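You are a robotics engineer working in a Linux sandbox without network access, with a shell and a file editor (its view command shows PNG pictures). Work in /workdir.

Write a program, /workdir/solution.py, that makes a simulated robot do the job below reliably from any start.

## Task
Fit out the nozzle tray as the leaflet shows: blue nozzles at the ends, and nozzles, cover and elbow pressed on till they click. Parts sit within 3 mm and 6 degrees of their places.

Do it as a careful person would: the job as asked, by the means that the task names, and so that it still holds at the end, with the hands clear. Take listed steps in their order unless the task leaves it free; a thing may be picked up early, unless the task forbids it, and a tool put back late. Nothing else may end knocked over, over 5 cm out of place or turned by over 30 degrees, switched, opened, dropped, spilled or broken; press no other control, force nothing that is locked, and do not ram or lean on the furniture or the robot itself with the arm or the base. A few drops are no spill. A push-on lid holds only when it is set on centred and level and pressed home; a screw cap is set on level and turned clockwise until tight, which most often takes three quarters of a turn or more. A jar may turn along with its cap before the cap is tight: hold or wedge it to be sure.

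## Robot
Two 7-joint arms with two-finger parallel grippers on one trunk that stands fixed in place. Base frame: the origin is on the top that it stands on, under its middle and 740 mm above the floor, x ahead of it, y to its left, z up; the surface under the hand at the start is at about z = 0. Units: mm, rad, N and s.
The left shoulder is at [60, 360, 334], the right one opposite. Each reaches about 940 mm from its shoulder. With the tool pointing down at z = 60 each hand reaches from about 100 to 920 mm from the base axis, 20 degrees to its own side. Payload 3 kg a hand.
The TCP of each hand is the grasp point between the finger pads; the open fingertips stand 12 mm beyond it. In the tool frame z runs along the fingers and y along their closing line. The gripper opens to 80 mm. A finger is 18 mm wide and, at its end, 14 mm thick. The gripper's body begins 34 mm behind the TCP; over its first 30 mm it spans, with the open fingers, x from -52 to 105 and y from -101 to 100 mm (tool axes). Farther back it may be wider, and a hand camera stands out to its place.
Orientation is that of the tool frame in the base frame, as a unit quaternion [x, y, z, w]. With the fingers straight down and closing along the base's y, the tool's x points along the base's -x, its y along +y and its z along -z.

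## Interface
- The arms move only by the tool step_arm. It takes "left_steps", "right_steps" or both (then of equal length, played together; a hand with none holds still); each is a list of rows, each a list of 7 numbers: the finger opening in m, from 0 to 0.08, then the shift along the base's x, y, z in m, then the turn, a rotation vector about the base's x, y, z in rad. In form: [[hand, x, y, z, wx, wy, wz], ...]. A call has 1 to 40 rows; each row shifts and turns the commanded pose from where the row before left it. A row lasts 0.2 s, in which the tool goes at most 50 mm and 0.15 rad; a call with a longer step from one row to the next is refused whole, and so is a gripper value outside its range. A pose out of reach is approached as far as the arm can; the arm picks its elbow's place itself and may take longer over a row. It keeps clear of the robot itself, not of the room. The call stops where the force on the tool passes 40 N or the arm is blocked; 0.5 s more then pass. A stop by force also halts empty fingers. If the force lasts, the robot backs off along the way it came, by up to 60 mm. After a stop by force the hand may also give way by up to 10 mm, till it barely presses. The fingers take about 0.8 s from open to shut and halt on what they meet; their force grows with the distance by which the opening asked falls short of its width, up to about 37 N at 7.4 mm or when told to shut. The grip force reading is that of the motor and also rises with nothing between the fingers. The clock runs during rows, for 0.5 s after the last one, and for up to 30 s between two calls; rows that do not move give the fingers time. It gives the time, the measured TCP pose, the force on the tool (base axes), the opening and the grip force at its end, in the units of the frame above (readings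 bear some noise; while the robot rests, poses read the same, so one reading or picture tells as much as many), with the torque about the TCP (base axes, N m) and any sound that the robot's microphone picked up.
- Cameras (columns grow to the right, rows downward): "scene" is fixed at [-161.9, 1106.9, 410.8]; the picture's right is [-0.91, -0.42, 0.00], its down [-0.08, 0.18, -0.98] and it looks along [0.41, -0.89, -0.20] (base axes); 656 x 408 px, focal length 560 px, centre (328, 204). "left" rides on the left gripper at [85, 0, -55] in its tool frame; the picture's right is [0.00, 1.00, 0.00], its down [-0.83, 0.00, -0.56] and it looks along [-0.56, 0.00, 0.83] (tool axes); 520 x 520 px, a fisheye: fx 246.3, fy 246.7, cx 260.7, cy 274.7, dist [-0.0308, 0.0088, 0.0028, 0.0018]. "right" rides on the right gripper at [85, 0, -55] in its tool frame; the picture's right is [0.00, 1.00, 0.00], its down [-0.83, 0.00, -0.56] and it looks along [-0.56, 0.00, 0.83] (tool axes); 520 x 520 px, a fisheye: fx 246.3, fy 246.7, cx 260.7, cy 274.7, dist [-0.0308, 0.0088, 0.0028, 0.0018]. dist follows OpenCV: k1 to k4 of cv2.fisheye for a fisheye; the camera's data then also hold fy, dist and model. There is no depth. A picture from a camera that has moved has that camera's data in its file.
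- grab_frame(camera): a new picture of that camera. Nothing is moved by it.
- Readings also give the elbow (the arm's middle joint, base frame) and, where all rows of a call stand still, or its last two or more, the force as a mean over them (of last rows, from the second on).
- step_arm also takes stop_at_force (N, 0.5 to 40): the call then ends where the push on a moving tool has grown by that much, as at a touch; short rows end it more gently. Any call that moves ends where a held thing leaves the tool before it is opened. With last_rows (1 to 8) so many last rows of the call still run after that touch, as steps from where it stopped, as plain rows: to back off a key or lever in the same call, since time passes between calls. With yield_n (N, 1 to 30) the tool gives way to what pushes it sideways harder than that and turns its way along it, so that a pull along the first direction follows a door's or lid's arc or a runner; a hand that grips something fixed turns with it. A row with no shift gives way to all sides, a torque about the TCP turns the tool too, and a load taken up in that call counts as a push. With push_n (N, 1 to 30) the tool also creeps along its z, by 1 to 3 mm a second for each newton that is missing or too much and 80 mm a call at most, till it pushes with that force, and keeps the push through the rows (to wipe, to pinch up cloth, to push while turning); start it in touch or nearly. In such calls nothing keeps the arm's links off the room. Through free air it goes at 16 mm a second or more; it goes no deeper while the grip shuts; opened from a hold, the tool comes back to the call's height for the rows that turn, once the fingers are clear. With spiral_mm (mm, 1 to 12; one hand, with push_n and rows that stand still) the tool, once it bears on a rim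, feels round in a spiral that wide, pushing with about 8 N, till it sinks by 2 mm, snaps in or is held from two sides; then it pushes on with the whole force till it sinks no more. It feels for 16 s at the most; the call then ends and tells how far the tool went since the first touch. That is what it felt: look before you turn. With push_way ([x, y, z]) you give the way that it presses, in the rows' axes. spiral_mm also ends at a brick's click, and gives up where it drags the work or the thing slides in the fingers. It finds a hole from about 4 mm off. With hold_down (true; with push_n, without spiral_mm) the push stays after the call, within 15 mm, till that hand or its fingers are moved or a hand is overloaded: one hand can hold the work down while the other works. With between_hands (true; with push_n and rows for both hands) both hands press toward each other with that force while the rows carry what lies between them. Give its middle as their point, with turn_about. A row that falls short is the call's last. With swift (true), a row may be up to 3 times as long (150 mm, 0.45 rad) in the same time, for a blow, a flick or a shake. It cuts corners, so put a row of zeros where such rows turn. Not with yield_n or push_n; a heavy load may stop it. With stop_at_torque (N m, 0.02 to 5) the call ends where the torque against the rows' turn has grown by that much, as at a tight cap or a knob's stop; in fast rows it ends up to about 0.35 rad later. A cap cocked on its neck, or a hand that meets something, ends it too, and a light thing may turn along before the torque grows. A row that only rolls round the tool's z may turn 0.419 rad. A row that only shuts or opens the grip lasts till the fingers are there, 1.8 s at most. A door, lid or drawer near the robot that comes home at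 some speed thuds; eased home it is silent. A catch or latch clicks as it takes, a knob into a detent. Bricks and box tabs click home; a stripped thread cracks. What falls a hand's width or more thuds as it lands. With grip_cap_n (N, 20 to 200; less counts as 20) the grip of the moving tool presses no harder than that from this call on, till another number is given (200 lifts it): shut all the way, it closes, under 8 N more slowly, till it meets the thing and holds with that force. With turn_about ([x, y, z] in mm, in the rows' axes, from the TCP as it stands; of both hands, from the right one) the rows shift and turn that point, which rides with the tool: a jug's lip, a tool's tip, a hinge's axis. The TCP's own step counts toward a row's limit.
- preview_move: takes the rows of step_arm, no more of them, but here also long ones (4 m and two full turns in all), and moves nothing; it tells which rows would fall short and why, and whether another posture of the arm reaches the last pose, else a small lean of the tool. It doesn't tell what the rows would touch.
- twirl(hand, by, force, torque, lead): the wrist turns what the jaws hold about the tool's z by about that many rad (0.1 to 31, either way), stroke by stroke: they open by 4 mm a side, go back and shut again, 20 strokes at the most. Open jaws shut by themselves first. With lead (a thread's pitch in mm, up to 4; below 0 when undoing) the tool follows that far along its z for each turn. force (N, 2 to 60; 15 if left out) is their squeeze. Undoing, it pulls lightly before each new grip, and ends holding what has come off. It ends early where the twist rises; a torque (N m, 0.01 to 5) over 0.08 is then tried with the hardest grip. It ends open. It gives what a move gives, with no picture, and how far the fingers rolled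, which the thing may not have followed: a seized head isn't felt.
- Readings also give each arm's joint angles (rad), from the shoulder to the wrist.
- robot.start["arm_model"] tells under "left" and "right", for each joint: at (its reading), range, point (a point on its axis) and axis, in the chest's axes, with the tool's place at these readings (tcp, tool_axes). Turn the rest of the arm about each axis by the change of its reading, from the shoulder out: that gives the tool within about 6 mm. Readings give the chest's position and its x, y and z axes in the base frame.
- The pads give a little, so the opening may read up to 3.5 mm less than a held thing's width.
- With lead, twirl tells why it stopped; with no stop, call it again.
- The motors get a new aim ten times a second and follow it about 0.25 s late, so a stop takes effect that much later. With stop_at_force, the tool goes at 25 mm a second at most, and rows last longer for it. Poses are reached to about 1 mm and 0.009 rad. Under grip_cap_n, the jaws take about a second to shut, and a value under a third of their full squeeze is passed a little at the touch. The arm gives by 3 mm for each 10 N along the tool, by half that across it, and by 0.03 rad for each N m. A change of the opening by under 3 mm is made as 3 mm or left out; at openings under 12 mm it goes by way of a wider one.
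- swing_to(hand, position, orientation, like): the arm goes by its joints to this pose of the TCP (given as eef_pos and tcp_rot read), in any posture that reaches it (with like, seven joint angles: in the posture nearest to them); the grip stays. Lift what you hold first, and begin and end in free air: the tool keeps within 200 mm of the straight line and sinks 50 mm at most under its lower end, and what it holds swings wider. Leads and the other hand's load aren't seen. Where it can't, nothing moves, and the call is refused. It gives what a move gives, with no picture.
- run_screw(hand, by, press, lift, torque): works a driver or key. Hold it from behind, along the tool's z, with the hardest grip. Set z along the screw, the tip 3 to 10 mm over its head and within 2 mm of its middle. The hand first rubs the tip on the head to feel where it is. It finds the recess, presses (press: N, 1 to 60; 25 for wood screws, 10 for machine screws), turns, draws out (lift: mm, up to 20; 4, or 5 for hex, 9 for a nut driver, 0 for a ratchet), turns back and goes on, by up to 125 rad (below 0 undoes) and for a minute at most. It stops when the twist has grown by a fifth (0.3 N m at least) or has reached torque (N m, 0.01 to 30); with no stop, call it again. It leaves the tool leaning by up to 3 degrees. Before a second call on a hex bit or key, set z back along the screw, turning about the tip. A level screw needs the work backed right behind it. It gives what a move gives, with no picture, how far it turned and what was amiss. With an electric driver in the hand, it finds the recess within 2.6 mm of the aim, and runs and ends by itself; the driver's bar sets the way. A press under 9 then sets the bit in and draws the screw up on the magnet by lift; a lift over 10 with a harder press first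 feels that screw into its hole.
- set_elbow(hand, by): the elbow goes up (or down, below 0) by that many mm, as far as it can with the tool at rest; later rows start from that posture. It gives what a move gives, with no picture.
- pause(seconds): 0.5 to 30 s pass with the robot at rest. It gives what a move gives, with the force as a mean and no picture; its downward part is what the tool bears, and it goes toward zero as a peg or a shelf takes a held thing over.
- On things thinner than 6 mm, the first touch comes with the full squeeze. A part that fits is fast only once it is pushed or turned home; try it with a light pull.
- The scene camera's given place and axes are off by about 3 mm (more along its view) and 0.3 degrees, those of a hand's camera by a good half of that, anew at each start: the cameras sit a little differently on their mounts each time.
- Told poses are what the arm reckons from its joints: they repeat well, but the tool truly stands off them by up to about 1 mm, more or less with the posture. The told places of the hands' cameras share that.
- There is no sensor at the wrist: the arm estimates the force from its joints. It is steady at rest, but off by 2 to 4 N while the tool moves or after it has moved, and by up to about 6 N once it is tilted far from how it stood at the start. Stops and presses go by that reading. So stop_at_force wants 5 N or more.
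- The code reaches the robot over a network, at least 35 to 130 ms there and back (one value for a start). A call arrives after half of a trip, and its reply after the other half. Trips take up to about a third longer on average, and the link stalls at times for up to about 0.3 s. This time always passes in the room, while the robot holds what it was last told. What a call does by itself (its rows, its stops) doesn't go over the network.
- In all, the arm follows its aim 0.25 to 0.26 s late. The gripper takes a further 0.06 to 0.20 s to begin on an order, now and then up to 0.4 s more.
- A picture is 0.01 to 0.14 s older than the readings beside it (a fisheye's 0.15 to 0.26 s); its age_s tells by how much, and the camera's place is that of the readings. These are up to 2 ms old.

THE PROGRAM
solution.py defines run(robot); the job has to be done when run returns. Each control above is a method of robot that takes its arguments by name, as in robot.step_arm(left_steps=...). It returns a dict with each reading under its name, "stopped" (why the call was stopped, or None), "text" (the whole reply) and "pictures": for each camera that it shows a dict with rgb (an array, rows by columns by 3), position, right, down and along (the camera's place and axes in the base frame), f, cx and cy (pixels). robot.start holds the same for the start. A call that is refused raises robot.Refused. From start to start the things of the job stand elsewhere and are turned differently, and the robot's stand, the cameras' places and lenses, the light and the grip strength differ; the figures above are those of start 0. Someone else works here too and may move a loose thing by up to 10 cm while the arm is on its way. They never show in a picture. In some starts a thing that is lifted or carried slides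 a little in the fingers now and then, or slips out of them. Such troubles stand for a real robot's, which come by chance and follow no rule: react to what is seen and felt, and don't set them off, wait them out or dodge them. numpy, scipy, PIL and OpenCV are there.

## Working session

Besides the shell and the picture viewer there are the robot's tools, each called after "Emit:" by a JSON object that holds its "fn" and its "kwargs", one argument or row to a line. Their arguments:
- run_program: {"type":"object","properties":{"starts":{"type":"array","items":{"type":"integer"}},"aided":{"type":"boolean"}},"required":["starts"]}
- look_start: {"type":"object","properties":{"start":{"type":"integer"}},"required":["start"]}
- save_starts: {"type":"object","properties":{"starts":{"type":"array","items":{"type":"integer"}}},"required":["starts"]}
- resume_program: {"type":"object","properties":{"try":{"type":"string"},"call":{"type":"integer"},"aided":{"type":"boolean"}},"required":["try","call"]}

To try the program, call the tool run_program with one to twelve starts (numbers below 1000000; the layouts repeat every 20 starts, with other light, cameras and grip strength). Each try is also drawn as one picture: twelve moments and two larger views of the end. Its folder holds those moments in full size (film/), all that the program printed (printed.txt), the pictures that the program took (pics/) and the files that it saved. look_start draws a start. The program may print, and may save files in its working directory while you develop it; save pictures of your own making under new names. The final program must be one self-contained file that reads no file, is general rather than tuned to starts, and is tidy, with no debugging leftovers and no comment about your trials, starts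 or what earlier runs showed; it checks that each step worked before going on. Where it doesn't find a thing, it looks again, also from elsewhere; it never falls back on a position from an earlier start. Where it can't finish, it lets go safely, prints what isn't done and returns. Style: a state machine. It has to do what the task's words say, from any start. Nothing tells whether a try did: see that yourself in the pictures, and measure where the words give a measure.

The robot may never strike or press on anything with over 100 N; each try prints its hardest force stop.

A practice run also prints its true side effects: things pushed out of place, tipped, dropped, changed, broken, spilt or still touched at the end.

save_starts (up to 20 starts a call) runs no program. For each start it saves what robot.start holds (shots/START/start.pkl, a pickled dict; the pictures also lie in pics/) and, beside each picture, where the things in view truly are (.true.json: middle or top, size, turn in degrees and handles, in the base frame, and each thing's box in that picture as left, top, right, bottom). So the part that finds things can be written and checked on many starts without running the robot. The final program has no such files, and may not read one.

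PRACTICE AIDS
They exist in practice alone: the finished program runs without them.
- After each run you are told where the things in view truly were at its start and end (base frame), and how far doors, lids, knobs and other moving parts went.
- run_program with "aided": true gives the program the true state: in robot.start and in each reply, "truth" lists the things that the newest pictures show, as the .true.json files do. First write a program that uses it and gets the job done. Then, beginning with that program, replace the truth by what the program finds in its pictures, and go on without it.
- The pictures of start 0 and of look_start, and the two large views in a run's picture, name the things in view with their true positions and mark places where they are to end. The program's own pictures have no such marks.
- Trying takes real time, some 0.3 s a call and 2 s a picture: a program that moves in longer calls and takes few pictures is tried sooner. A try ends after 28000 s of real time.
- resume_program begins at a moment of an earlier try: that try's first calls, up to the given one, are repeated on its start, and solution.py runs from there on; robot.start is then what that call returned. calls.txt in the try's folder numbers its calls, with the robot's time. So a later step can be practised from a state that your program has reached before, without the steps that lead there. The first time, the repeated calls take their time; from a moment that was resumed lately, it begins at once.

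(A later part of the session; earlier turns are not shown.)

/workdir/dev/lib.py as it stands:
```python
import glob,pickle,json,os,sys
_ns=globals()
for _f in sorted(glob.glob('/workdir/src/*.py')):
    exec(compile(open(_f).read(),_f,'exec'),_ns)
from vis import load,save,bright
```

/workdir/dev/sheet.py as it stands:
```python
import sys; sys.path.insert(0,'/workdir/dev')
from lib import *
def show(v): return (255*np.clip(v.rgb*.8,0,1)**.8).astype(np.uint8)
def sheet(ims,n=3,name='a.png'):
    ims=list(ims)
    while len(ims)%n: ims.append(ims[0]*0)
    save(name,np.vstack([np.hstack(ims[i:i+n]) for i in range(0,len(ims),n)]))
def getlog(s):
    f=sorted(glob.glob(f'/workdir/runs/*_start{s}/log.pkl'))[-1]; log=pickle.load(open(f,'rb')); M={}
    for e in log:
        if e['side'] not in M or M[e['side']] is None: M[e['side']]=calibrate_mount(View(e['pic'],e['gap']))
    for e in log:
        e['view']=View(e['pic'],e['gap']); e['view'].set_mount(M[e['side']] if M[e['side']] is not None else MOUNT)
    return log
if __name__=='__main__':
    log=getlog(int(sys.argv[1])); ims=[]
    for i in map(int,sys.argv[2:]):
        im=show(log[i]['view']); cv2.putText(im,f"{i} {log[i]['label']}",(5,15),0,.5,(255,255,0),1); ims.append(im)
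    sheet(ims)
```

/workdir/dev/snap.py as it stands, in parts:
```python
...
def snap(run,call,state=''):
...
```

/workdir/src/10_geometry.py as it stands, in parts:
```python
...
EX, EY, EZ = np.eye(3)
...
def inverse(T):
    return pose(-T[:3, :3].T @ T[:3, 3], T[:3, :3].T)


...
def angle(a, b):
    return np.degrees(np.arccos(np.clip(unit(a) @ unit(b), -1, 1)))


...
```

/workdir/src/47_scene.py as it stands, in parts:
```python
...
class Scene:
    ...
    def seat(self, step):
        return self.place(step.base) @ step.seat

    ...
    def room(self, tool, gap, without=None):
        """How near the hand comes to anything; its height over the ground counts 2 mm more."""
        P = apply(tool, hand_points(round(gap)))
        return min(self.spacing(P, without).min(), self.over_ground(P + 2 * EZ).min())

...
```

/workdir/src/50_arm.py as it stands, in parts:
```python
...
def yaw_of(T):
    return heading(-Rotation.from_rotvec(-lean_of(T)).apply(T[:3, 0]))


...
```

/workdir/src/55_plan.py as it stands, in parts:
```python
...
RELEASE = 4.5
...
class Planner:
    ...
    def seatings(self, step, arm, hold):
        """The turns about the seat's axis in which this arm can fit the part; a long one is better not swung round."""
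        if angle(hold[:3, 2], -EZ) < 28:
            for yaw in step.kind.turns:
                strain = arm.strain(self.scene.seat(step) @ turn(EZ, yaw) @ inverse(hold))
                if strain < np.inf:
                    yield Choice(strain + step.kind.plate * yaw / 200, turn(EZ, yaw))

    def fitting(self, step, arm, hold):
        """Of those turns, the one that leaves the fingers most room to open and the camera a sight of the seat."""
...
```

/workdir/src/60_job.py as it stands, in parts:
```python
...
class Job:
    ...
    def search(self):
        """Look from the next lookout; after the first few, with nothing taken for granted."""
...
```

```bash
cd /workdir; cat src/20_models.py src/25_kit.py src/47_scene.py
```

```text
# ---------------------------------------------------------------- the gripper, in its tool frame

TIP = 12.0


def fingers(gap):
    solids = []
    for side in (1, -1):
        for half_width, inner, outer, z0, z1 in ((9, 0, 14.5, -5.5, TIP), (9.5, 8, 18, -10, -5.5),
                                                 (10, 11, 21.5, -15, -10), (10.5, 13, 26.5, -34, -15)):
            solids.append(Box((-half_width, side * (gap / 2 + inner), z0), (half_width, side * (gap / 2 + outer), z1)))
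    return solids


HAND_BODY = [Box((-21, -101, -50), (21, 101, -34)), Box((-27, -102, -65), (27, 102, -50)),
             Box((-32, -102, -102), (32, 102, -65)), Box((-52, -23, -82), (-20, 23, -39)),
             Rod((0, 0, -100), (0, 0, -215), 47), Box((-36, 0, -150), (36, 90, -108))]
HAND_ENDS = [(0, 102, -65), (0, -102, -65), (107, 0, -60)]
HAND_CAMERA = [Box((70, -18, -82), (107, 18, -42)), Box((30, -8, -95), (80, 8, -60))]


def hand_shape(gap):
    return Shape(fingers(gap) + HAND_BODY + HAND_CAMERA)


@lru_cache(None)
def hand_points(gap):
    return np.vstack([Shape(fingers(gap)).surface(3.5), Shape(HAND_BODY + HAND_CAMERA).surface(14)])


def pointing_down(p, yaw):
    """The tool upright at p; at yaw 0 its camera is on the robot's side."""
    return pose(p) @ turn(EZ, yaw) @ turn(EY, 180)


def pad_marks(gap):
    """The edges of the two black finger pads, as the hand's own camera sees them."""
    marks = []
    for side in (1, -1):
        for a, b in (((8.75, 9.35, -2.5), (8.75, 9.16, 9)), ((5, 8.3, -5.5), (-6, 8.3, -5.5)),
                     ((8.75, 3.5, 12.44), (8.75, 7.5, 12.44)), ((-8.75, 3, -5.5), (-8.75, 7, -5.5))):
            marks.append(Line(*[(x, side * (gap / 2 + y), z) for x, y, z in (a, b)]))
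    return Shape([], marks, step=0.7)

# ---------------------------------------------------------------- the kit
# The kit's frame lies on the table under the tray's middle; x runs along the tray to the robot's right.

HOLES = (-124, -80, -36, 36, 80, 124)
BOARD_TOP, TRAY_FLOOR, LINER_TOP, RIM, COVER_TOP, BOSS_TOP = 12, 30, 34, 58, 62, 77

TRAY = Shape([Box((-150, -31, BOARD_TOP), (150, 31, TRAY_FLOOR))]
             + [Box((-150, s * 28, TRAY_FLOOR), (150, s * 31, RIM)) for s in (1, -1)]
             + [Box((s * 147, -31, TRAY_FLOOR), (s * 150, 31, RIM)) for s in (1, -1)],
             rectangle(300, 62, RIM) + rectangle(294, 56, RIM), step=4)
TRAY_HOLES = [Ring((x, 0, TRAY_FLOOR), 4.1) for x in HOLES]
BOARD = Box((-380, -75, -5), (380, 245, BOARD_TOP))
LABEL = Box((-61, -71, BOARD_TOP - 1), (61, -57, BOARD_TOP))
RACK, STAND = Box((-335, 77, 0), (-65, 103, 25)), Box((215, 70, 0), (245, 100, 25))
RAILS = [Box((x - 4, 155, 0), (x + 4, 225, 20)) for x in (-290, -90)]
CLAMPS = ([Box((x - 15, s * 31, 0), (x + 15, s * 44, 32)) for x in (-125, 0, 125) for s in (1, -1)]
          + [Box((s * 150, -20, 0), (s * 163, 20, 32)) for s in (1, -1)])
SOCKETS = [(-310 + 44 * i, 90) for i in range(6)] + [(230, 85)] + [(x, 0) for x in HOLES]
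FIXTURES = Shape(TRAY.solids + [RACK, STAND] + RAILS + CLAMPS)
KIT = Shape(FIXTURES.solids + [BOARD],
            rectangle(300, 62, RIM) + [Ring((x, y, 25), 4.5) for x, y in SOCKETS[:6]]
            + rectangle(760, 320, BOARD_TOP, (0, 85)), step=6)

LEAFLET_WIDTH, LEAFLET_HEIGHT, LEAFLET_LEAN = 420, 297, 27
LEAFLET = Shape([Box((-LEAFLET_WIDTH / 2, 0, 0), (LEAFLET_WIDTH / 2, 120, LEAFLET_HEIGHT))])

# Each part has its origin on its axis, in the face by which it bears on its seat or, for the plates, in the top face.
NOZZLE = Shape([Rod((0, 0, 0), (0, 0, 18), 8, fillet=0.6), Rod((0, 0, -12), (0, 0, 4), 4, fillet=1.7)],
               [Ring((0, 0, 18), 2.75)], step=1)
CONE = Shape([Rod((0, 0, 0), (0, 0, 16), 14), Rod((0, 0, 16), (0, 0, 22), 14, 0.5)], [Ring((0, 0, 0), 7.3)])
ELBOW = Shape([Rod((0, 0, 0), (0, 0, 21.8), 8.9), Rod((0, 0, 21.8), (0, 0, 24), 8.9, 7.2),
               Rod((0, 0, -12), (0, 0, 4), 5.85, fillet=1.8), Rod((0, 0, 15.5), (21, 0, 15.5), 5.5),
               Nut((20.2, 0, 15.5), (28.8, 0, 15.5), 6.4)], step=1)
LINER_PLATE, COVER_PLATE = Box((-146, -27, -4), (146, 27, 0)), Box((-150, -31, -4), (150, 31, 0))
LINER = Shape([LINER_PLATE, Rod((0, 0, 0), (0, 0, 16), 6.8)], [LINER_PLATE] + [Ring((x, 0, 0), 5) for x in HOLES], 3)
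COVER = Shape([COVER_PLATE, Box((-146, -27.5, -10), (146, 27.5, -4)), Rod((0, 0, 0), (0, 0, 15), 12)],
              [COVER_PLATE, Ring((0, 0, 15), 6.3)], 3)


class Kind:
    """A sort of thing.

    paint: the materials it looks like.
    width: how wide it is across its axis or, for a plate, across its length.
    rests: the ways it can rest on level ground, each a pose with the turns about the vertical worth trying.
    turns: the turns about its own axis that leave it the same.
    top, sides: where on its axis it is gripped from its top and from its side, each with its width there.
    """

    def __init__(self, name, shape, paint, width, rests, turns, top=None, sides=()):
        self.name, self.shape, self.paint, self.width, self.rests = name, shape, paint, width, rests
        self.turns, self.top, self.sides = turns, top, sides
        self.plate = width > 50
        self.least_area = 5000 if self.plate else 0.3 * width ** 2
        self.points = shape.surface(5 if self.plate else 2.5)

    def grounded(self, T, z=0.0):
        """Pose T with its middle over the origin and its lowest point at height z."""
        P = apply(T, self.points)
        return shift(*-P.mean(0)[:2], z - P[:, 2].min()) @ T

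    def misfit(self, T, seat):
        """How far the thing at pose T stands out of the space that it takes up in its seat."""
        return self.shape.distance(apply(inverse(seat) @ T, self.points)).max()

    def leanings(self, near):
        """Like rests, the ways it may lean or stand on its head after a fall; a plate lies much like pose near."""
        if self.plate:
            yaws = heading(near[:3, 0]) + np.array([-3, 0, 3])
            slopes = product(range(-20, 21, 5), range(-36, 37, 18), (-10, 0, 12, 26, 44))
            return [(self.grounded(turn(EY, pitch) @ turn(EX, roll), z), yaws) for pitch, roll, z in slopes]
        rolls = range(0, 360, 45) if len(self.turns) == 1 else [0]
        return [(self.grounded(turn(EY, tilt) @ turn(EZ, roll)), ROUND)
                for tilt, roll in product((0, 30, 50, 70, 90, 110, 133, 156, 180), rolls)]

    def top_grips(self, lean=0):
        """The tool's poses, in the thing's frame, in which it is held for fitting."""
        return [pointing_down((0, 0, self.top[0]), yaw + 90 * self.plate) @ turn(EY, lean) for yaw in (0, 180)]


def lying(height, middle, roll=0):
    return shift(z=height) @ turn(EY, 90) @ turn(EZ, 90 + roll) @ shift(*np.negative(middle))


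ROUND, HALF_ROUND = range(0, 360, 15), range(-180, 0, 3)
WHITE_NOZZLE, BLUE_NOZZLE = (
    Kind(name, NOZZLE, paint, 16, [(lying(8, (0, 0, 6)), ROUND), (shift(), [0])], ROUND, (20, 16), [(-12, 8), (-3, 16)])
    for name, paint in (("white nozzle", {"white": 1, "cover": 0.7}), ("blue nozzle", {"blue": 1})))
SPLASH_CONE = Kind("cone", CONE, {"red": 1}, 28, [(shift(), [0]), (lying(14, (0, 0, 9)), ROUND)], ROUND,
                   (20.5, 28), [(0, 28), (4, 28), (8, 28), (12, 28)])
FEED_ELBOW = Kind("elbow", ELBOW, {"brass": 1}, 18,
                  [(lying(9, (5, 0, 11), 5), ROUND), (lying(9, (5, 0, 11), 175), ROUND), (shift(), ROUND)], [0],
                  (22, 18), [(-11.5, 12), (-2, 18)])
TRAY_LINER = Kind("liner", LINER, {"liner": 1}, 54, [(shift(z=z), HALF_ROUND) for z in (4, 12, 22, 50)], [0, 180],
                  (16, 13.6))
TRAY_COVER = Kind("cover", COVER, {"cover": 1, "white": 0.5}, 62, [(shift(z=z), HALF_ROUND) for z in (10, 52)],
                  [0, 180], (16, 24))
EMPTY_TRAY = Kind("tray", Shape(TRAY.solids, TRAY.drawn + TRAY_HOLES, 4), {}, 62, [], [0, 180])
PARTS = (TRAY_LINER, TRAY_COVER, SPLASH_CONE, FEED_ELBOW, BLUE_NOZZLE, WHITE_NOZZLE)
LEVELS = {EMPTY_TRAY: 0, TRAY_LINER: LINER_TOP, TRAY_COVER: COVER_TOP}

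# The leaflet's steps: the part, what holds it, its seat there, how deep it goes in, how near its seat it has
# surely passed the last rim, and whether it clicks.
Step = namedtuple("Step", "kind base seat depth caught clicks")
STEPS = ([Step(TRAY_LINER, EMPTY_TRAY, shift(z=LINER_TOP), RIM - TRAY_FLOOR, 4, False)]
         + [Step(WHITE_NOZZLE, EMPTY_TRAY, shift(x, 0, LINER_TOP), 12, 6.3, True) for x in HOLES[1:-1]]
         + [Step(BLUE_NOZZLE, EMPTY_TRAY, shift(x, 0, LINER_TOP), 12, 6.3, True) for x in (HOLES[0], HOLES[-1])]
         + [Step(SPLASH_CONE, TRAY_LINER, shift(), 16, 2.5, False),
            Step(TRAY_COVER, EMPTY_TRAY, shift(z=COVER_TOP), 6, 3.5, True),
            Step(FEED_ELBOW, TRAY_COVER, shift(z=BOSS_TOP - COVER_TOP), 12, 5, True)])

# ---------------------------------------------------------------- what stands where

SURE = 0.64


class Scene:
    """The kit, the leaflet, the loose parts, those that are fitted, and the kinds of which one may have fallen."""

    def __init__(self):
        self.kit, self.leaflet, self.tray, self.loose, self.fitted = None, None, None, [], []
        self.fallen = set()

    def set_up(self, views):
        self.kit = find_kit(views)
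        if self.kit is not None:
            self.leaflet, self.tray = find_leaflet(views, self.kit), Thing(EMPTY_TRAY, self.kit)

    def grounds(self, without=None):
        """The level faces that a thing can rest on, as (box, pose)."""
        faces = [(box, self.kit) for box in (BOARD, RACK, STAND, TRAY.solids[0])]
        plates = [t for t in self.loose + self.fitted if t.kind.plate and t.kind is not without]
        return faces + [(t.kind.shape.solids[0], t.T) for t in plates]

    def ground(self, p, without=None):
        heights = [0.0]
        for box, T in self.grounds(without):
            q = apply(inverse(T), p)
            if np.all((box.lo < q)[:2] & (q < box.hi)[:2]):
                heights.append(apply(T, (q[0], q[1], box.hi[2]))[2])
        return max(heights)

    def resting_poses(self, plan, kind, pixel, rests):
        """How a thing seen at the pixel could rest: on the lowest ground that this line of sight allows."""
        poses = []
        for rest, yaws in rests:
            height = apply(rest, kind.points.mean(0))[2]
            if kind.plate:
                p = plan.point(pixel, BOARD_TOP + height)
                places = [p - height * EZ] if p[2] > self.ground(p, kind) else []
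            elif apply(rest, kind.points)[:, 2].min() < -2:
                sockets = [apply(self.kit, (x, y, 0)) for x, y in SOCKETS]
                places = [p + self.ground(p) * EZ for p in sockets]
                places = [p for p in places if np.linalg.norm(plan.pixels(p + height * EZ) - pixel) < 14]
            else:
                z = 0.0
                while self.ground(plan.point(pixel, z + height)) > z + 1.5:
                    z += 1
                places = [plan.point(pixel, z + height) - height * EZ]
                places[0][2] = max(self.ground(places[0]), z - 2) if z else 0.0
            poses += [pose(p) @ turn(EZ, yaw) @ rest for p in places for yaw in yaws]
        return poses

    def blockers(self, *without):
        """What can hide a thing's edges."""
        things = [(t.kind.shape, t.T) for t in [self.tray] + self.fitted if t not in without]
        return things + [(Shape([RACK, STAND]), self.kit)]

    def assembly(self):
        """The tray with all that is fitted, in the kit's frame."""
        parts = [(step.kind.shape, raised(step.seat, LEVELS[step.base])) for step in STEPS[:len(self.fitted)]]
        return Group([(EMPTY_TRAY.shape, pose())] + parts)

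    def taken(self, plan, kind):
        """The pixels that belong to something else than a loose thing of this kind."""
        taken = ~plan.valid
        if self.leaflet is not None:
            eye, P = apply(inverse(self.leaflet), plan.view.eye), apply(inverse(self.leaflet), plan.points)
            crossing = eye[0] + (P[..., 0] - eye[0]) * eye[1] / np.minimum(eye[1] - P[..., 1], -1e-6)
            taken |= (P[..., 1] > -1) & (np.abs(crossing) < LEAFLET_WIDTH / 2 + 25)
        if kind.plate:
            known = [] if kind in self.fallen else [(TRAY, self.kit)]
        else:
            known = [(Shape([LABEL]), self.kit)] + [(t.kind.shape, t.T) for t in self.fitted if not t.kind.plate]
            known += [(Shape(t.kind.shape.solids[-1:]), t.T) for t in self.loose + self.fitted if t.kind.plate]
        for shape, T in known:
            taken |= cv2.dilate(plan.silhouette(shape, T).astype(np.uint8), disc(5)).astype(bool)
        return taken

    def base(self, step):
        return next(t for t in [self.tray] + self.fitted if t.kind is step.base)

    def place(self, kind):
        """Where the tray, the liner or the cover belongs."""
        return raised(self.kit, LEVELS[kind])

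    def seat(self, step):
        return self.place(step.base) @ step.seat

    def in_tray(self, T, above=0):
        """Whether a pose lies within the tray's walls, or at most so far above them."""
        return bool(np.all(np.abs(apply(inverse(self.kit), T[:3, 3])) < (150, 31, RIM + above)))

    def spacing(self, P, without=None):
        """How far each point is from all that stands on the board and the table."""
        solids = [(FIXTURES, self.kit)] + [(t.kind.shape, t.T) for t in self.loose + self.fitted if t is not without]
        solids += [(LEAFLET, self.leaflet)] if self.leaflet is not None else []
        return np.min([shape.distance(apply(inverse(T), P)) for shape, T in solids], axis=0)

    def over_ground(self, P):
        return np.minimum(P[..., 2], BOARD.distance(apply(inverse(self.kit), P)))

    def room(self, tool, gap, without=None):
        """How near the hand comes to anything; its height over the ground counts 2 mm more."""
        P = apply(tool, hand_points(round(gap)))
        return min(self.spacing(P, without).min(), self.over_ground(P + 2 * EZ).min())

    def update(self, plan, kinds=PARTS):
        """Take in a plan: forget the loose things that it leaves in doubt, and note those that it shows."""
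        view = plan.view
        for kind in kinds:
            like = plan.likeness(kind)
            for old in [t for t in self.loose if t.kind is kind and t.shows_from(view.tool)]:
                doubtful = old.score < SURE or plan.mean_inside(like, kind.shape, old.T) < 0.2
                if doubtful and angle(view.eye - old.middle, EZ) < 40:
                    self.loose.remove(old)
            for new in self.find(plan, kind, like):
                same = self.same_as(new)
                firm = [(t.kind.shape, t.T) for t in self.loose + self.fitted if t.kind.plate and t not in same]
                firm += [(FIXTURES, self.kit)] + ([(LEAFLET, self.leaflet)] if self.leaflet is not None else [])
                free = all(shape.distance(apply(inverse(T), new.middle)) > 1 - 4 * kind.plate for shape, T in firm)
                better = all(new.merit > t.merit - (0 if t.view is view else 0.1) for t in same)
                if free and better and new.shows_from(view.tool, 0.75 if kind.plate and kind in self.fallen else 0.9):
                    self.note(new)

    def find(self, plan, kind, like):
        """The loose things of a kind in a plan. A plate that fell into its place is in shade, and told by its edges."""
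        if sum(t.kind is kind for t in self.fitted) == sum(step.kind is kind for step in STEPS):
            return []
        sights = [(plan.view, self.blockers() + own_hand(plan.view))]
        if kind.plate and kind in self.fallen and plan.mean_inside(like, kind.shape, self.place(kind)) > 0.25:
            fit = fit_edges(kind.shape, self.place(kind), sights, (1.5, 1.5, 1, 0.3, 0.3, 0.5))
            if fit.support > 0.6:
                return [Thing(kind, fit.T, plan.view, (1 + fit.support) / 2)]
        return find_things(plan, kind, like * ~self.taken(plan, kind), partial(self.resting_poses, plan, kind),
                           sights, kind in self.fallen)

    def same_as(self, new):
        reach = 150 if new.kind.plate else 14
        return [t for t in self.loose if t.kind is new.kind and np.linalg.norm(t.middle - new.middle) < reach]

    def note(self, new):
        self.loose = [t for t in self.loose if t not in self.same_as(new)] + [new]
```

```bash
cd /workdir; sed -n 640,735p runs/059_start76/trace.txt; cd dev; python views.py 059_start76 67 68 69 70 71 72
```

```text
   joints left [ 249. -335.  100.] yaw -120 lean 0 [ 0.6  1.1  0.9  1.4 -0.9  1.1 -0.4]
   view 63 left check_tray tool [ 249.1 -335.   100.3] aimerr [-0.   0.   0.2]
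   fit lifted_end None sup 0.68 at [ 249.9 -210.6   -0.5] d [-0.1 -0.3 -0.5]
   fit lifted_end None sup 0.49 at [ 249.4 -210.7    0.3] d [-0.6 -0.2 -2.3]
   fit lifted_end None sup 0.51 at [ 249.9 -209.4    2.1] d [-0.1 -0.4 -1.6]
== check [blue nozzle] t=844.6 call=383
   joints left [ 249. -335.  100.] yaw -120 lean 0 [ 0.6  1.1  0.9  1.4 -0.9  1.1 -0.4]
   view 64 left check tool [ 249.1 -335.1  100.2] aimerr [-0.1  0.   0.2]
   fit check drip sup 0.76 at [ 249.1 -335.3   33.7] d [0.1 0.5 0.5]
== choose [cone] t=850.1 call=385
   part [ 329.7 -412.2   22.3] up=True sc=0.93 grip left cost 8.9 w28.0 o40 at [ 330.1 -412.1   32.2] yaw -90 lean 15 room 2.6 cpu 0.6
== inspect [cone] t=850.1 call=385
   joints left [ 330. -352.  105.] yaw 90 lean 0 [ 0.6  1.3  1.2  1.1 -1.2  1.3 -3.1]
   view 65 left inspect tool [ 329.5 -352.8  105. ] aimerr [ 0.  -0.7  0. ]
   fit inspect cone sup 0.91 at [ 330.  -409.7   11.8] d [-0.1  2.4  0. ]
   part [ 329.5 -410.7   22.5] up=True sc=0.92 grip left cost 6.1 w28.0 o40 at [ 329.6 -410.4   32.5] yaw -90 lean 15 room 4.1 cpu 3.1
== approach [cone] t=856.0 call=387
   joints left [ 329. -352.  270.] yaw 90 lean 0 [ 0.6  1.2  1.3  1.  -1.1  1.6 -3.1]
   swing left [ 0.6  1.2  1.3  1.  -1.1  1.6 -3.1] -> [ 0.7  1.   0.9  1.  -0.7  1.4 -3.2] err [ 0.4 -0.2 -0.1]
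   joints left [ 330. -410.   74.] yaw -90 lean 15 [ 1.   1.1  0.4  1.1 -0.4  0.7 -0.2]
   view 66 left approach tool [ 328.7 -409.6   74.7] aimerr [-0.5  0.6  0.1]
   fit approach cone sup 0.88 at [ 329.5 -409.5   11.9] d [-0.2 -0.2 -0.1]
== pick [cone] t=868.0 call=391
   joints left [ 330. -409.   66.] yaw -90 lean 15 [ 1.   1.2  0.4  1.1 -0.4  0.7 -0.2]
   feel left {'stop_at_force': 8} at [ 329.4 -408.2   33.3] goal [ 329.5 -409.    32.4] F [-0.4, -0.2, -0.9] gap 40.3   
   grip left  at [ 329.5 -408.2   33.4] goal [ 329.5 -409.    32.4] F [-0.3, -0.1, -0.5] gap 27.0   
   joints left [ 330. -408.   63.] yaw -90 lean 15 [ 1.   1.2  0.4  1.1 -0.4  0.7 -0.2]
== route [cone] t=875.2 call=395
== present [cone] t=875.2 call=395
   joints left [ 249. -245.  122.] yaw -90 lean 15 [ 0.7  0.5  0.5  2.1 -0.4  0.4 -0.1]
   view 67 left measure tool [ 249.1 -245.1  123. ] aimerr [-0.1 -0.2  0.4]
   fit find_in_hand cone sup 0.94 at [ 248.9 -246.4  101.6] d [-0.2  0.1  0.1]
   fit find_in_hand cone sup 0.93 at [ 248.9 -246.   101.7] d [-0.   0.4  0.1]
   hold [ 4.4  0.  21. ] change [ 0.  -0.2 -0.1] [ 0.   0.2 -0.5]
   fit find_seat liner sup 0.88 at [ 250.5 -211.2   33.2] d [ 0.5  0.1 -0.8]
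   joints left [ 251. -210.  123.] yaw -90 lean 15 [ 0.7  0.5  0.5  2.2 -0.4  0.3 -0.1]
   feel left {'stop_at_force': 8} at [ 250.3 -209.7   78.8] goal [ 250.6 -209.8   78.7] F [0.5, 0.7, -0.2] gap 27.0   
   view 68 left measure tool [ 250.4 -209.9   79. ] aimerr [-0.2 -0.1  0.3]
   fit find_in_hand cone sup 0.73 at [ 250.1 -211.3   57.7] d [-0.2  0.   0.1]
   fit find_in_hand cone sup 0.72 at [ 250.1 -211.3   57.7] d [-0.1 -4.2 -6.2]
   hold [ 4.3 -0.1 20.9] change [-0.  -0.2 -0.1] [ 0.  -0.  -0.4]
   fit find_seat liner sup 0.81 at [ 250.5 -211.4   33.5] d [ 0.5 -0.  -0.5]
== insert [cone] t=882.0 call=400
   joints left [ 251. -210.   75.] yaw -91 lean 15 [ 0.8  0.6  0.4  2.2 -0.4  0.2 -0.1]
   feel left {'stop_at_force': 8} at [ 250.4 -210.4   71.3] goal [ 250.8 -210.    53.8] F [0.1, 1.1, 1.9] gap 27.0  the force on the tool changed by as much as was as 
== wring [cone] t=886.7 call=402
   push left  at [ 250.6 -210.2   70.9] goal [ 250.7 -209.9   69.3] F [-0.2, 1.4, 4.0] gap 27.0   
   push left  at [ 251.  -209.7   70.5] goal [ 250.7 -209.9   67.3] F [-0.9, 3.6, 9.3] gap 27.0   
   push left  at [ 251.  -210.    70.2] goal [ 250.7 -209.9   65.3] F [0.3, 3.1, 9.7] gap 27.0   
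   push left  at [ 249.8 -209.4   63. ] goal [ 250.7 -209.9   63.3] F [-2.2, 1.2, 3.3] gap 27.0   
   push left  at [ 249.8 -209.8   62.7] goal [ 250.7 -209.9   61.3] F [-2.0, 2.5, 5.7] gap 27.0   
   push left  at [ 249.8 -210.3   61.3] goal [ 250.7 -209.9   59.3] F [-3.0, 0.8, 6.7] gap 27.0   
   push left  at [ 249.9 -210.3   60. ] goal [ 250.7 -209.9   57.3] F [-2.3, 1.2, 6.3] gap 27.0   
   push left  at [ 249.7 -210.4   58.2] goal [ 250.7 -209.9   55.3] F [-3.7, 2.5, 9.2] gap 27.0   
   push left  at [ 249.8 -210.3   56.4] goal [ 250.7 -209.9   53.3] F [-3.3, 2.1, 9.3] gap 27.0   
   push left  at [ 249.9 -210.3   55.5] goal [ 250.7 -209.9   51.3] F [-3.2, 4.1, 11.6] gap 27.0   
   push left  at [ 249.8 -210.6   55.3] goal [ 250.7 -209.9   49.3] F [-3.2, 4.4, 13.9] gap 27.0   
   push left  at [ 249.7 -210.6   54.8] goal [ 250.7 -209.9   47.3] F [-4.4, 7.1, 18.5] gap 27.0   
   push left  at [ 249.7 -210.5   54.4] goal [ 250.7 -209.9   45.3] F [-7.7, 6.6, 21.9] gap 27.0   
   push left  at [ 249.7 -210.3   54.4] goal [ 250.7 -209.9   50.7] F [-6.0, 2.3, 9.3] gap 27.0   
   view 69 left wring tool [ 249.8 -210.4   54.5] aimerr [-1.  -0.5  3.9]
   fit find_in_hand cone sup 0.82 at [ 249.5 -211.7   34.4] d [-0.1  0.1  1.1]
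   fit find_in_hand cone sup 0.93 at [ 249.5 -211.4   34.6] d [-0.   0.3  0.2]
   hold [ 4.2 -0.2 19.8] change [-0.2 -0.1 -1.1] [ 0.1  0.1 -2.3]
== push_home [cone] t=905.6 call=417
== release [cone] t=905.6 call=417
   grip left  at [ 249.7 -210.    54.6] goal [ 250.7 -209.9   50.7] F [-1.0, 0.0, 0.0] gap 28.9   
   joints left [ 251. -210.   75.] yaw -91 lean 15 [ 0.8  0.6  0.4  2.2 -0.4  0.2 -0.1]
== check_tray [cone] t=910.0 call=419
   joints left [ 250. -210.  100.] yaw -91 lean 0 [ 0.8  0.6  0.5  2.  -0.4  0.7 -0.1]
   view 70 left check_tray tool [ 250.1 -210.3   99.7] aimerr [-0.3 -0.3 -0.2]
   fit lifted_end None sup 0.19 at [ 247.6 -213.8    0.1] d [-0.4 -0.5  0.1]
   fit lifted_end None sup 0.17 at [ 249.3 -210.4    6.3] d [ 0.3  0.3 -0.1]
   fit lifted_end None sup 0.17 at [ 249.2 -208.7    5.3] d [0.2 0.4 0.5]
== check [cone] t=911.7 call=421
   joints left [ 250. -210.  100.] yaw -91 lean 0 [ 0.8  0.6  0.5  2.  -0.4  0.7 -0.1]
   view 71 left check tool [ 250.3 -210.4   99.7] aimerr [-0.1 -0.3 -0.2]
   fit check cone sup 0.35 at [ 251.  -214.2   33.9] d [ 2.5 -3.9  0.3]
   !! Trouble it does not sit in its seat
== recover [cone] t=918.8 call=423
   grip left  at [ 250.2 -210.3   99.8] goal [ 250.3 -210.1   99.9] F [-1.1, 0.8, -1.8] gap 31.9   
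   joints left [ 250. -210.  145.] yaw -91 lean 0 [ 0.8  0.5  0.5  2.  -0.3  0.7 -0.1]
== choose [cone] t=921.8 call=425
   part [ 251.  -214.2   44.4] up=True sc=1.00 grip left cost 16.1 w28.0 o35 at [ 251.  -214.2   54.4] yaw -150 lean 0 room 1.0 cpu 1.1
== inspect [cone] t=921.8 call=425
   joints left [ 303. -244.  105.] yaw -30 lean 0 [ 1.   0.6  0.3  1.8 -0.2  0.7  0.8]
   view 72 left inspect tool [ 303.5 -244.5  105. ] aimerr [ 0.5 -0.1  0. ]
   fit inspect cone sup 0.21 at [ 252.9 -215.2   34.2] d [ 1.9 -0.9  0.3]
   !! Trouble it is not where it was seen
== recover [cone] t=925.5 call=427
   grip left  at [ 303.6 -244.6  105.1] goal [ 303.1 -244.4  105. ] F [-0.2, 0.2, -2.8] gap 31.9   
   joints left [ 303. -244.  150.] yaw -30 lean 0 [ 0.9  0.5  0.3  1.8 -0.2  0.8  0.8]
== choose [cone] t=928.8 call=429
   part [ 251.  -214.2   44.4] up=True sc=1.00 grip left cost 16.1 w28.0 o35 at [ 251.  -214.2   54.4] yaw -150 lean 0 room 1.0 cpu 0.0
== search [cone] t=928.8 call=429
   joints left [ 311. -214.  190.] yaw 0 lean 0 [ 1.   0.4  0.2  1.9 -0.1  0.8  1.2]
```

View /workdir/v/a.png

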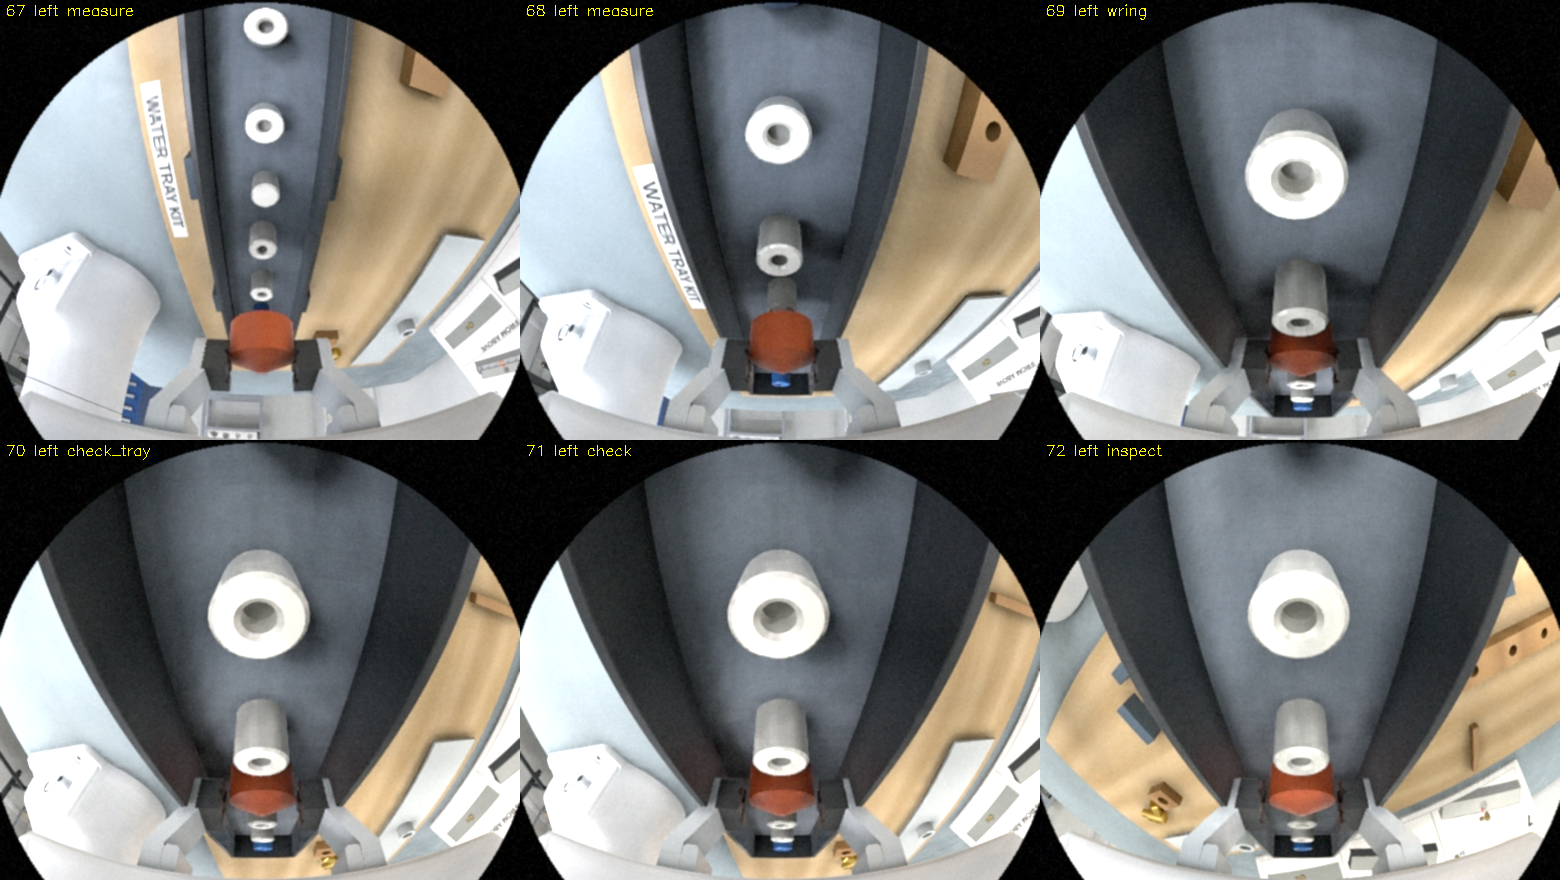

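```bash
cd /workdir/dev; cat snap.py; cat tsmoke.py; cat tplan.py; cat sub.py; cat build.sh; cat resume.sh; grep -h -A3 "== release" ../runs/05[789]*/trace.txt | grep "grip" | awk '{print $NF, $(NF-1)}' | sort | uniq -c | sort -k2 -n | head -80
```

```text
from lib import *
import io,base64
_FIXED=list(PARTS)+[EMPTY_TRAY]+list(STEPS)
def snap(run,call,state=''):
    for l in open(glob.glob(f'/workdir/runs/{run}*/snaps.txt')[-1]):
        c,s,b=l.split()
        if int(c)==call and s.startswith(state):
            class U(pickle.Unpickler):
                def persistent_load(s,i): return None if i in('robot','none') else globals()[i[1:]] if i[0]=='c' else _FIXED[int(i)]
                def find_class(s,m,n): return globals()[n] if n in globals() and not m.startswith(('numpy','builtins','collections')) else super().find_class(m,n)
            return U(io.BytesIO(base64.b64decode(b))).load()[1]
from db import *
for r in sys.argv[1:]:
    L=getviews(r); V=[mk(e) for e in L[2:6]]; t=time.time()
    sc=Scene(); sc.set_up(V)
    for v in V: sc.update(Plan(v))
    print(r,sc.kit[:2,3].round(1),round(heading(sc.kit[:3,0]),1),round(time.time()-t,1))
    report(sc,truths(L[:6]),r)
from db import *
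for s in map(int,sys.argv[1:]):
    sc=scene_of(entries(s)[-1],.6); pl=Planner(sc,[FA('left'),FA('right')]); print('start',s)
    for st in STEPS:
        t0=time.time(); ch=[(pl.picking(st,t),t) for t in sc.loose if t.kind is st.kind]
        if not ch: print('  none seen',st.kind.name); continue
        g,t=min(ch,key=lambda x:x[0].cost); dt=time.time()-t0
        if g.arm is None: print('  NONE',st.kind.name); continue
        h=inverse(g.tool)@t.T; a,b=pl.fitting(st,g.arm,h),pl.taking(st,g.arm,h,g.width); room=sc.room(g.tool,g.opening); sc.loose.remove(t); x=''
        if min(a.cost,b.cost)>10 or g.makeshift: t0=time.time(); c=pl.laying(t,g.arm,h); x=f'lay {c.cost:.1f} {c.pose[:3,3].round()} {time.time()-t0:.1f}s'
        elif a.cost<b.cost: x=f'yaw {yaw_of(sc.seat(st)@a.pose@inverse(h)):.0f}'
        if room<3 or g.cost>6: print(f"  {'M' if g.makeshift else ' '} {st.kind.name[:5]} {t.middle.round()} ax {heading(t.T[:3,2]):.0f} {g.arm.side[0]} c{g.cost:.1f} w{g.width:.1f} o{g.opening:.0f} z{g.tool[2,3]-24:.1f} yaw {yaw_of(g.tool):.0f} lean {angle(g.tool[:3,2],-EZ):.0f} room {room:.1f} fit {a.cost:.1f} take {b.cost:.1f} {dt:.1f}s {x}")
        sc.fitted.append(Thing(st.kind,sc.seat(st)))
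def sub(f,a,b):
    f='/workdir/src/'+[x for x in __import__('os').listdir('/workdir/src') if x.startswith(f)][0]
    s=open(f).read(); assert s.count(a)==1,(f,s.count(a),a); open(f,'w').write(s.replace(a,b))
def between(f,a,b,new):
    f='/workdir/src/'+[x for x in __import__('os').listdir('/workdir/src') if x.startswith(f)][0]
    s=open(f).read(); i=s.index(a); k=s.index(b,i+1) if b else len(s); open(f,'w').write(s[:i]+new+s[k:])
#!/bin/bash
# usage: build.sh [extra files...]  -> solution.py
cd /workdir; cat src/*.py "$@" > solution.py; python -m py_compile solution.py
#!/bin/bash
# usage: resume.sh RUN CALL [STATE] [extra.py]
cd /workdir; L=$(grep "^$2 $3" runs/$1*/snaps.txt | head -1); set -- "$1" "$2" "$3" "$4"
echo "RESUME=($2,'$(echo $L | cut -d' ' -f3)')" > /tmp/res.py; echo "resume at $(echo $L | cut -d' ' -f1,2)"
dev/build.sh dev/trace.py /tmp/res.py $4
      1 17.3 gap
      1 17.5 gap
      3 17.6 gap
      2 17.7 gap
      5 17.8 gap
      4 17.9 gap
      1 18.6 gap
      1 19.3 gap
      2 19.4 gap
      3 19.5 gap
      4 19.6 gap
     16 19.7 gap
     34 19.8 gap
     20 19.9 gap
      8 20.0 gap
      3 20.1 gap
      2 20.2 gap
      1 20.4 gap
      1 20.6 gap
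      1 21.6 gap
      9 21.8 gap
      1 21.9 gap
      1 22.0 gap
      2 22.1 gap
      1 28.2 gap
      5 28.3 gap
      3 28.4 gap
      5 28.5 gap
      1 28.9 gap
      1 31.2 gap
      4 31.4 gap
      1 31.5 gap
      2 31.6 gap
      1 31.8 gap
      1 31.9 gap
      2 32.0 gap
      2 32.1 gap
```

```bash
cd /workdir/dev; cat > tcone.py <<'E'
from snap import *
import sys
for run in sys.argv[1:]:
    tr=open(glob.glob(f'/workdir/runs/{run}*/trace.txt')[-1]).read().splitlines()
    ls=[l for l in tr if l.startswith('== present [cone]')]
    if not ls: continue
    call=int(ls[-1].split('call=')[1]); j=snap(run,call,'present'); arm=j.holder; st=j.step; seat=j.scene.seat(st)
    best=j.planner.fitting(st,arm,j.hold)
    out=[]
    for cost,turned in j.planner.seatings(st,arm,j.hold):
        tool=seat@turned@inverse(j.hold); r=j.scene.room(tool,st.kind.top[1]+RELEASE)
        out.append(f"{'*' if np.allclose(turned,best.pose) else ''}{yaw_of(tool):.0f}:{cost:.1f}/{r:.1f}")
    print(run,arm.side,'y0',round(seat[1,3]),'lean',round(angle(j.hold[:3,2],-EZ)),' '.join(out))
E
python tcone.py 059_start76 059_start73 059_start66 059_start67 058_start60 058_start61 058_start62
```

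```text
059_start76 left y0 -211 lean 15 -180:0.2/-2.6 -165:0.1/-3.7 -150:0.1/-0.7 -135:0.0/-1.1 -120:0.0/-1.3 -105:0.0/-1.5 *-90:0.1/-0.7 -75:0.1/-1.5 -60:0.1/-1.4 -45:0.5/-1.0 -30:0.4/-0.5 -15:0.3/-4.0 0:0.3/-2.8 15:1.1/-3.9 30:3.0/-0.4 90:2.2/-0.7 105:1.4/-1.5 120:0.7/-1.4 135:0.3/-1.0 150:0.2/-0.2 165:0.2/-3.7
059_start73 left y0 -213 lean 1 165:0.2/-5.8 -180:0.2/-4.6 -165:0.1/-5.6 -150:0.1/-0.8 -135:0.0/-0.5 -120:0.0/-1.4 -105:0.0/-1.5 -90:0.1/-0.6 -75:0.1/-1.4 -60:0.5/-1.2 -45:0.5/-0.4 -30:0.2/-0.5 -15:0.3/-5.6 0:0.3/-4.5 15:0.8/-5.6 30:2.3/0.4 90:2.3/-0.6 105:1.2/-1.4 120:0.6/-1.2 135:0.6/-0.4 *150:0.2/0.3
059_start66 right y0 -10 lean 1 0:0.3/-3.0 15:0.2/-4.2 30:0.2/0.2 45:0.2/-0.3 60:0.1/-1.4 75:0.1/-1.5 90:0.0/-0.6 105:0.0/-1.4 120:0.0/-1.4 135:0.1/-0.2 *150:0.1/0.5 165:0.1/-4.2 -180:0.2/-3.0 -165:0.2/-4.1 -150:0.3/-0.1 -135:0.3/-0.3 -120:0.9/-1.4 -105:1.9/-1.5 -45:2.1/-0.2 -30:1.1/1.2 -15:0.3/-4.2
059_start67 left y0 -111 lean 1 165:0.2/-4.3 -180:0.2/-2.9 -165:0.1/-3.9 -150:0.1/0.5 -135:0.1/-0.4 -120:0.0/-1.3 -105:0.0/-1.4 -90:0.1/-0.6 -75:0.1/-1.4 -60:0.1/-1.3 -45:0.2/-0.5 -30:0.2/-0.2 -15:0.2/-3.9 0:0.3/-2.6 15:0.5/-3.6 30:1.5/-0.7 105:1.5/-1.4 120:0.5/-1.3 135:0.3/-0.5 *150:0.2/1.0
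058_start60 left y0 -110 lean 1 *150:0.2/1.2 165:0.2/-3.2 -180:0.2/-2.3 -165:0.1/-3.8 -150:0.1/1.0 -135:0.1/-0.7 -120:0.0/-1.1 -105:0.0/-1.3 -90:0.1/-0.6 -75:0.1/-1.4 -60:0.1/-1.2 -45:0.2/-0.7 -30:0.2/-0.7 -15:0.2/-3.1 0:0.3/-2.3 15:0.5/-3.3 30:1.5/1.0 105:1.5/-1.4 120:0.5/-1.2 135:0.3/-0.7
058_start61 left y0 -110 lean 0 105:1.5/-1.4 120:0.5/-1.4 135:0.3/-0.3 150:0.2/1.0 165:0.2/-3.2 -180:0.2/-1.9 -165:0.1/-3.1 *-150:0.1/1.8 -135:0.1/-0.2 -120:0.0/-1.4 -105:0.0/-1.4 -90:0.1/-0.5 -75:0.1/-1.4 -60:0.1/-1.4 -45:0.2/-0.3 -30:0.2/1.8 -15:0.2/-3.1 0:0.3/-1.9 15:0.5/-3.2 30:1.6/0.9
058_start62 left y0 -109 lean 1 135:0.3/-0.0 150:0.2/0.0 165:0.2/-6.5 180:0.2/-5.3 -165:0.1/-6.1 -150:0.1/-0.6 *-135:0.1/-0.0 -120:0.0/-1.5 -105:0.0/-1.5 -90:0.1/-0.6 -75:0.1/-1.5 -60:0.1/-1.5 -45:0.2/-0.0 -30:0.2/0.1 -15:0.2/-6.3 -0:0.3/-5.1 15:0.5/-6.0 30:1.5/-0.6 105:1.5/-1.5 120:0.5/-1.5
```

```bash
cd /workdir; python - <<'E'
import glob,re
for f in sorted(glob.glob('runs/0[45]*/trace.txt')):
    L=open(f).read().splitlines()
    w=None
    for i,l in enumerate(L):
        if l.startswith('   part'): w=re.search(r' w([\d.]+) ',l).group(1); ln=re.search(r'lean (\d+)',l).group(1)
        if l.startswith('== hand_over') and 'nozzle' in l:
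            k=i+1
            while k<len(L) and not L[k].startswith('=='): k+=1
            g=[re.search(r'gap ([\d.]+)',x).group(1) for x in L[i:k] if x.startswith('   grip')]
            tr=[x for x in L[i:k] if '!!' in x]
            if w!='8.0': print(f.split('/')[1],i,w,ln,g,tr)
E
```

```text
040_start20 200 16.0 15 ['14.8', '26.5'] []
040_start21 419 16.0 0 ['15.0', '26.7'] []
040_start33 201 16.0 0 ['15.0', '26.7'] []
041_start33 0 None 0 [] []
042_start33 0 None 0 ['14.7', '18.6'] []
044_start57 326 16.0 0 ['15.2', '27.0'] []
044_start58 356 16.0 0 ['14.6', '26.8'] []
044_start58 958 16.0 0 ['15.0', '26.7'] []
047_start58 143 16.0 0 ['14.6', '26.8'] []
047_start58 527 16.0 0 ['15.1', '26.8'] []
049_start26 122 16.0 0 [] []
051_start30 519 16.0 15 ['14.8', '26.4'] []
054_start34 401 16.0 0 [] ['   !! Trouble the right arm was halted: injected drop']
058_start61 511 16.0 0 ['14.9', '26.7'] []
059_start66 169 16.0 0 ['14.9', '26.6'] []
059_start68 334 16.0 0 ['17.9'] ['   !! Trouble the fingers closed to 17.9 mm, not on 16 mm']
059_start68 350 16.0 0 [] ['   !! Trouble the left arm was halted: out of reach']
059_start68 360 16.0 0 ['17.9'] ['   !! Trouble the fingers closed to 17.9 mm, not on 16 mm']
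059_start68 379 16.0 0 [] ['   !! Trouble the left arm was halted: out of reach']
059_start73 327 16.0 0 ['14.8', '26.8'] []
059_start78 168 16.0 0 ['14.4', '26.6'] []
059_start78 548 16.0 0 ['17.8'] ['   !! Trouble the fingers closed to 17.8 mm, not on 16 mm']
059_start78 564 16.0 0 [] ['   !! Trouble the left arm was halted: out of reach']
059_start78 574 16.0 0 ['17.8'] ['   !! Trouble the fingers closed to 17.8 mm, not on 16 mm']
059_start78 593 16.0 0 [] ['   !! Trouble the left arm was halted: out of reach']
```

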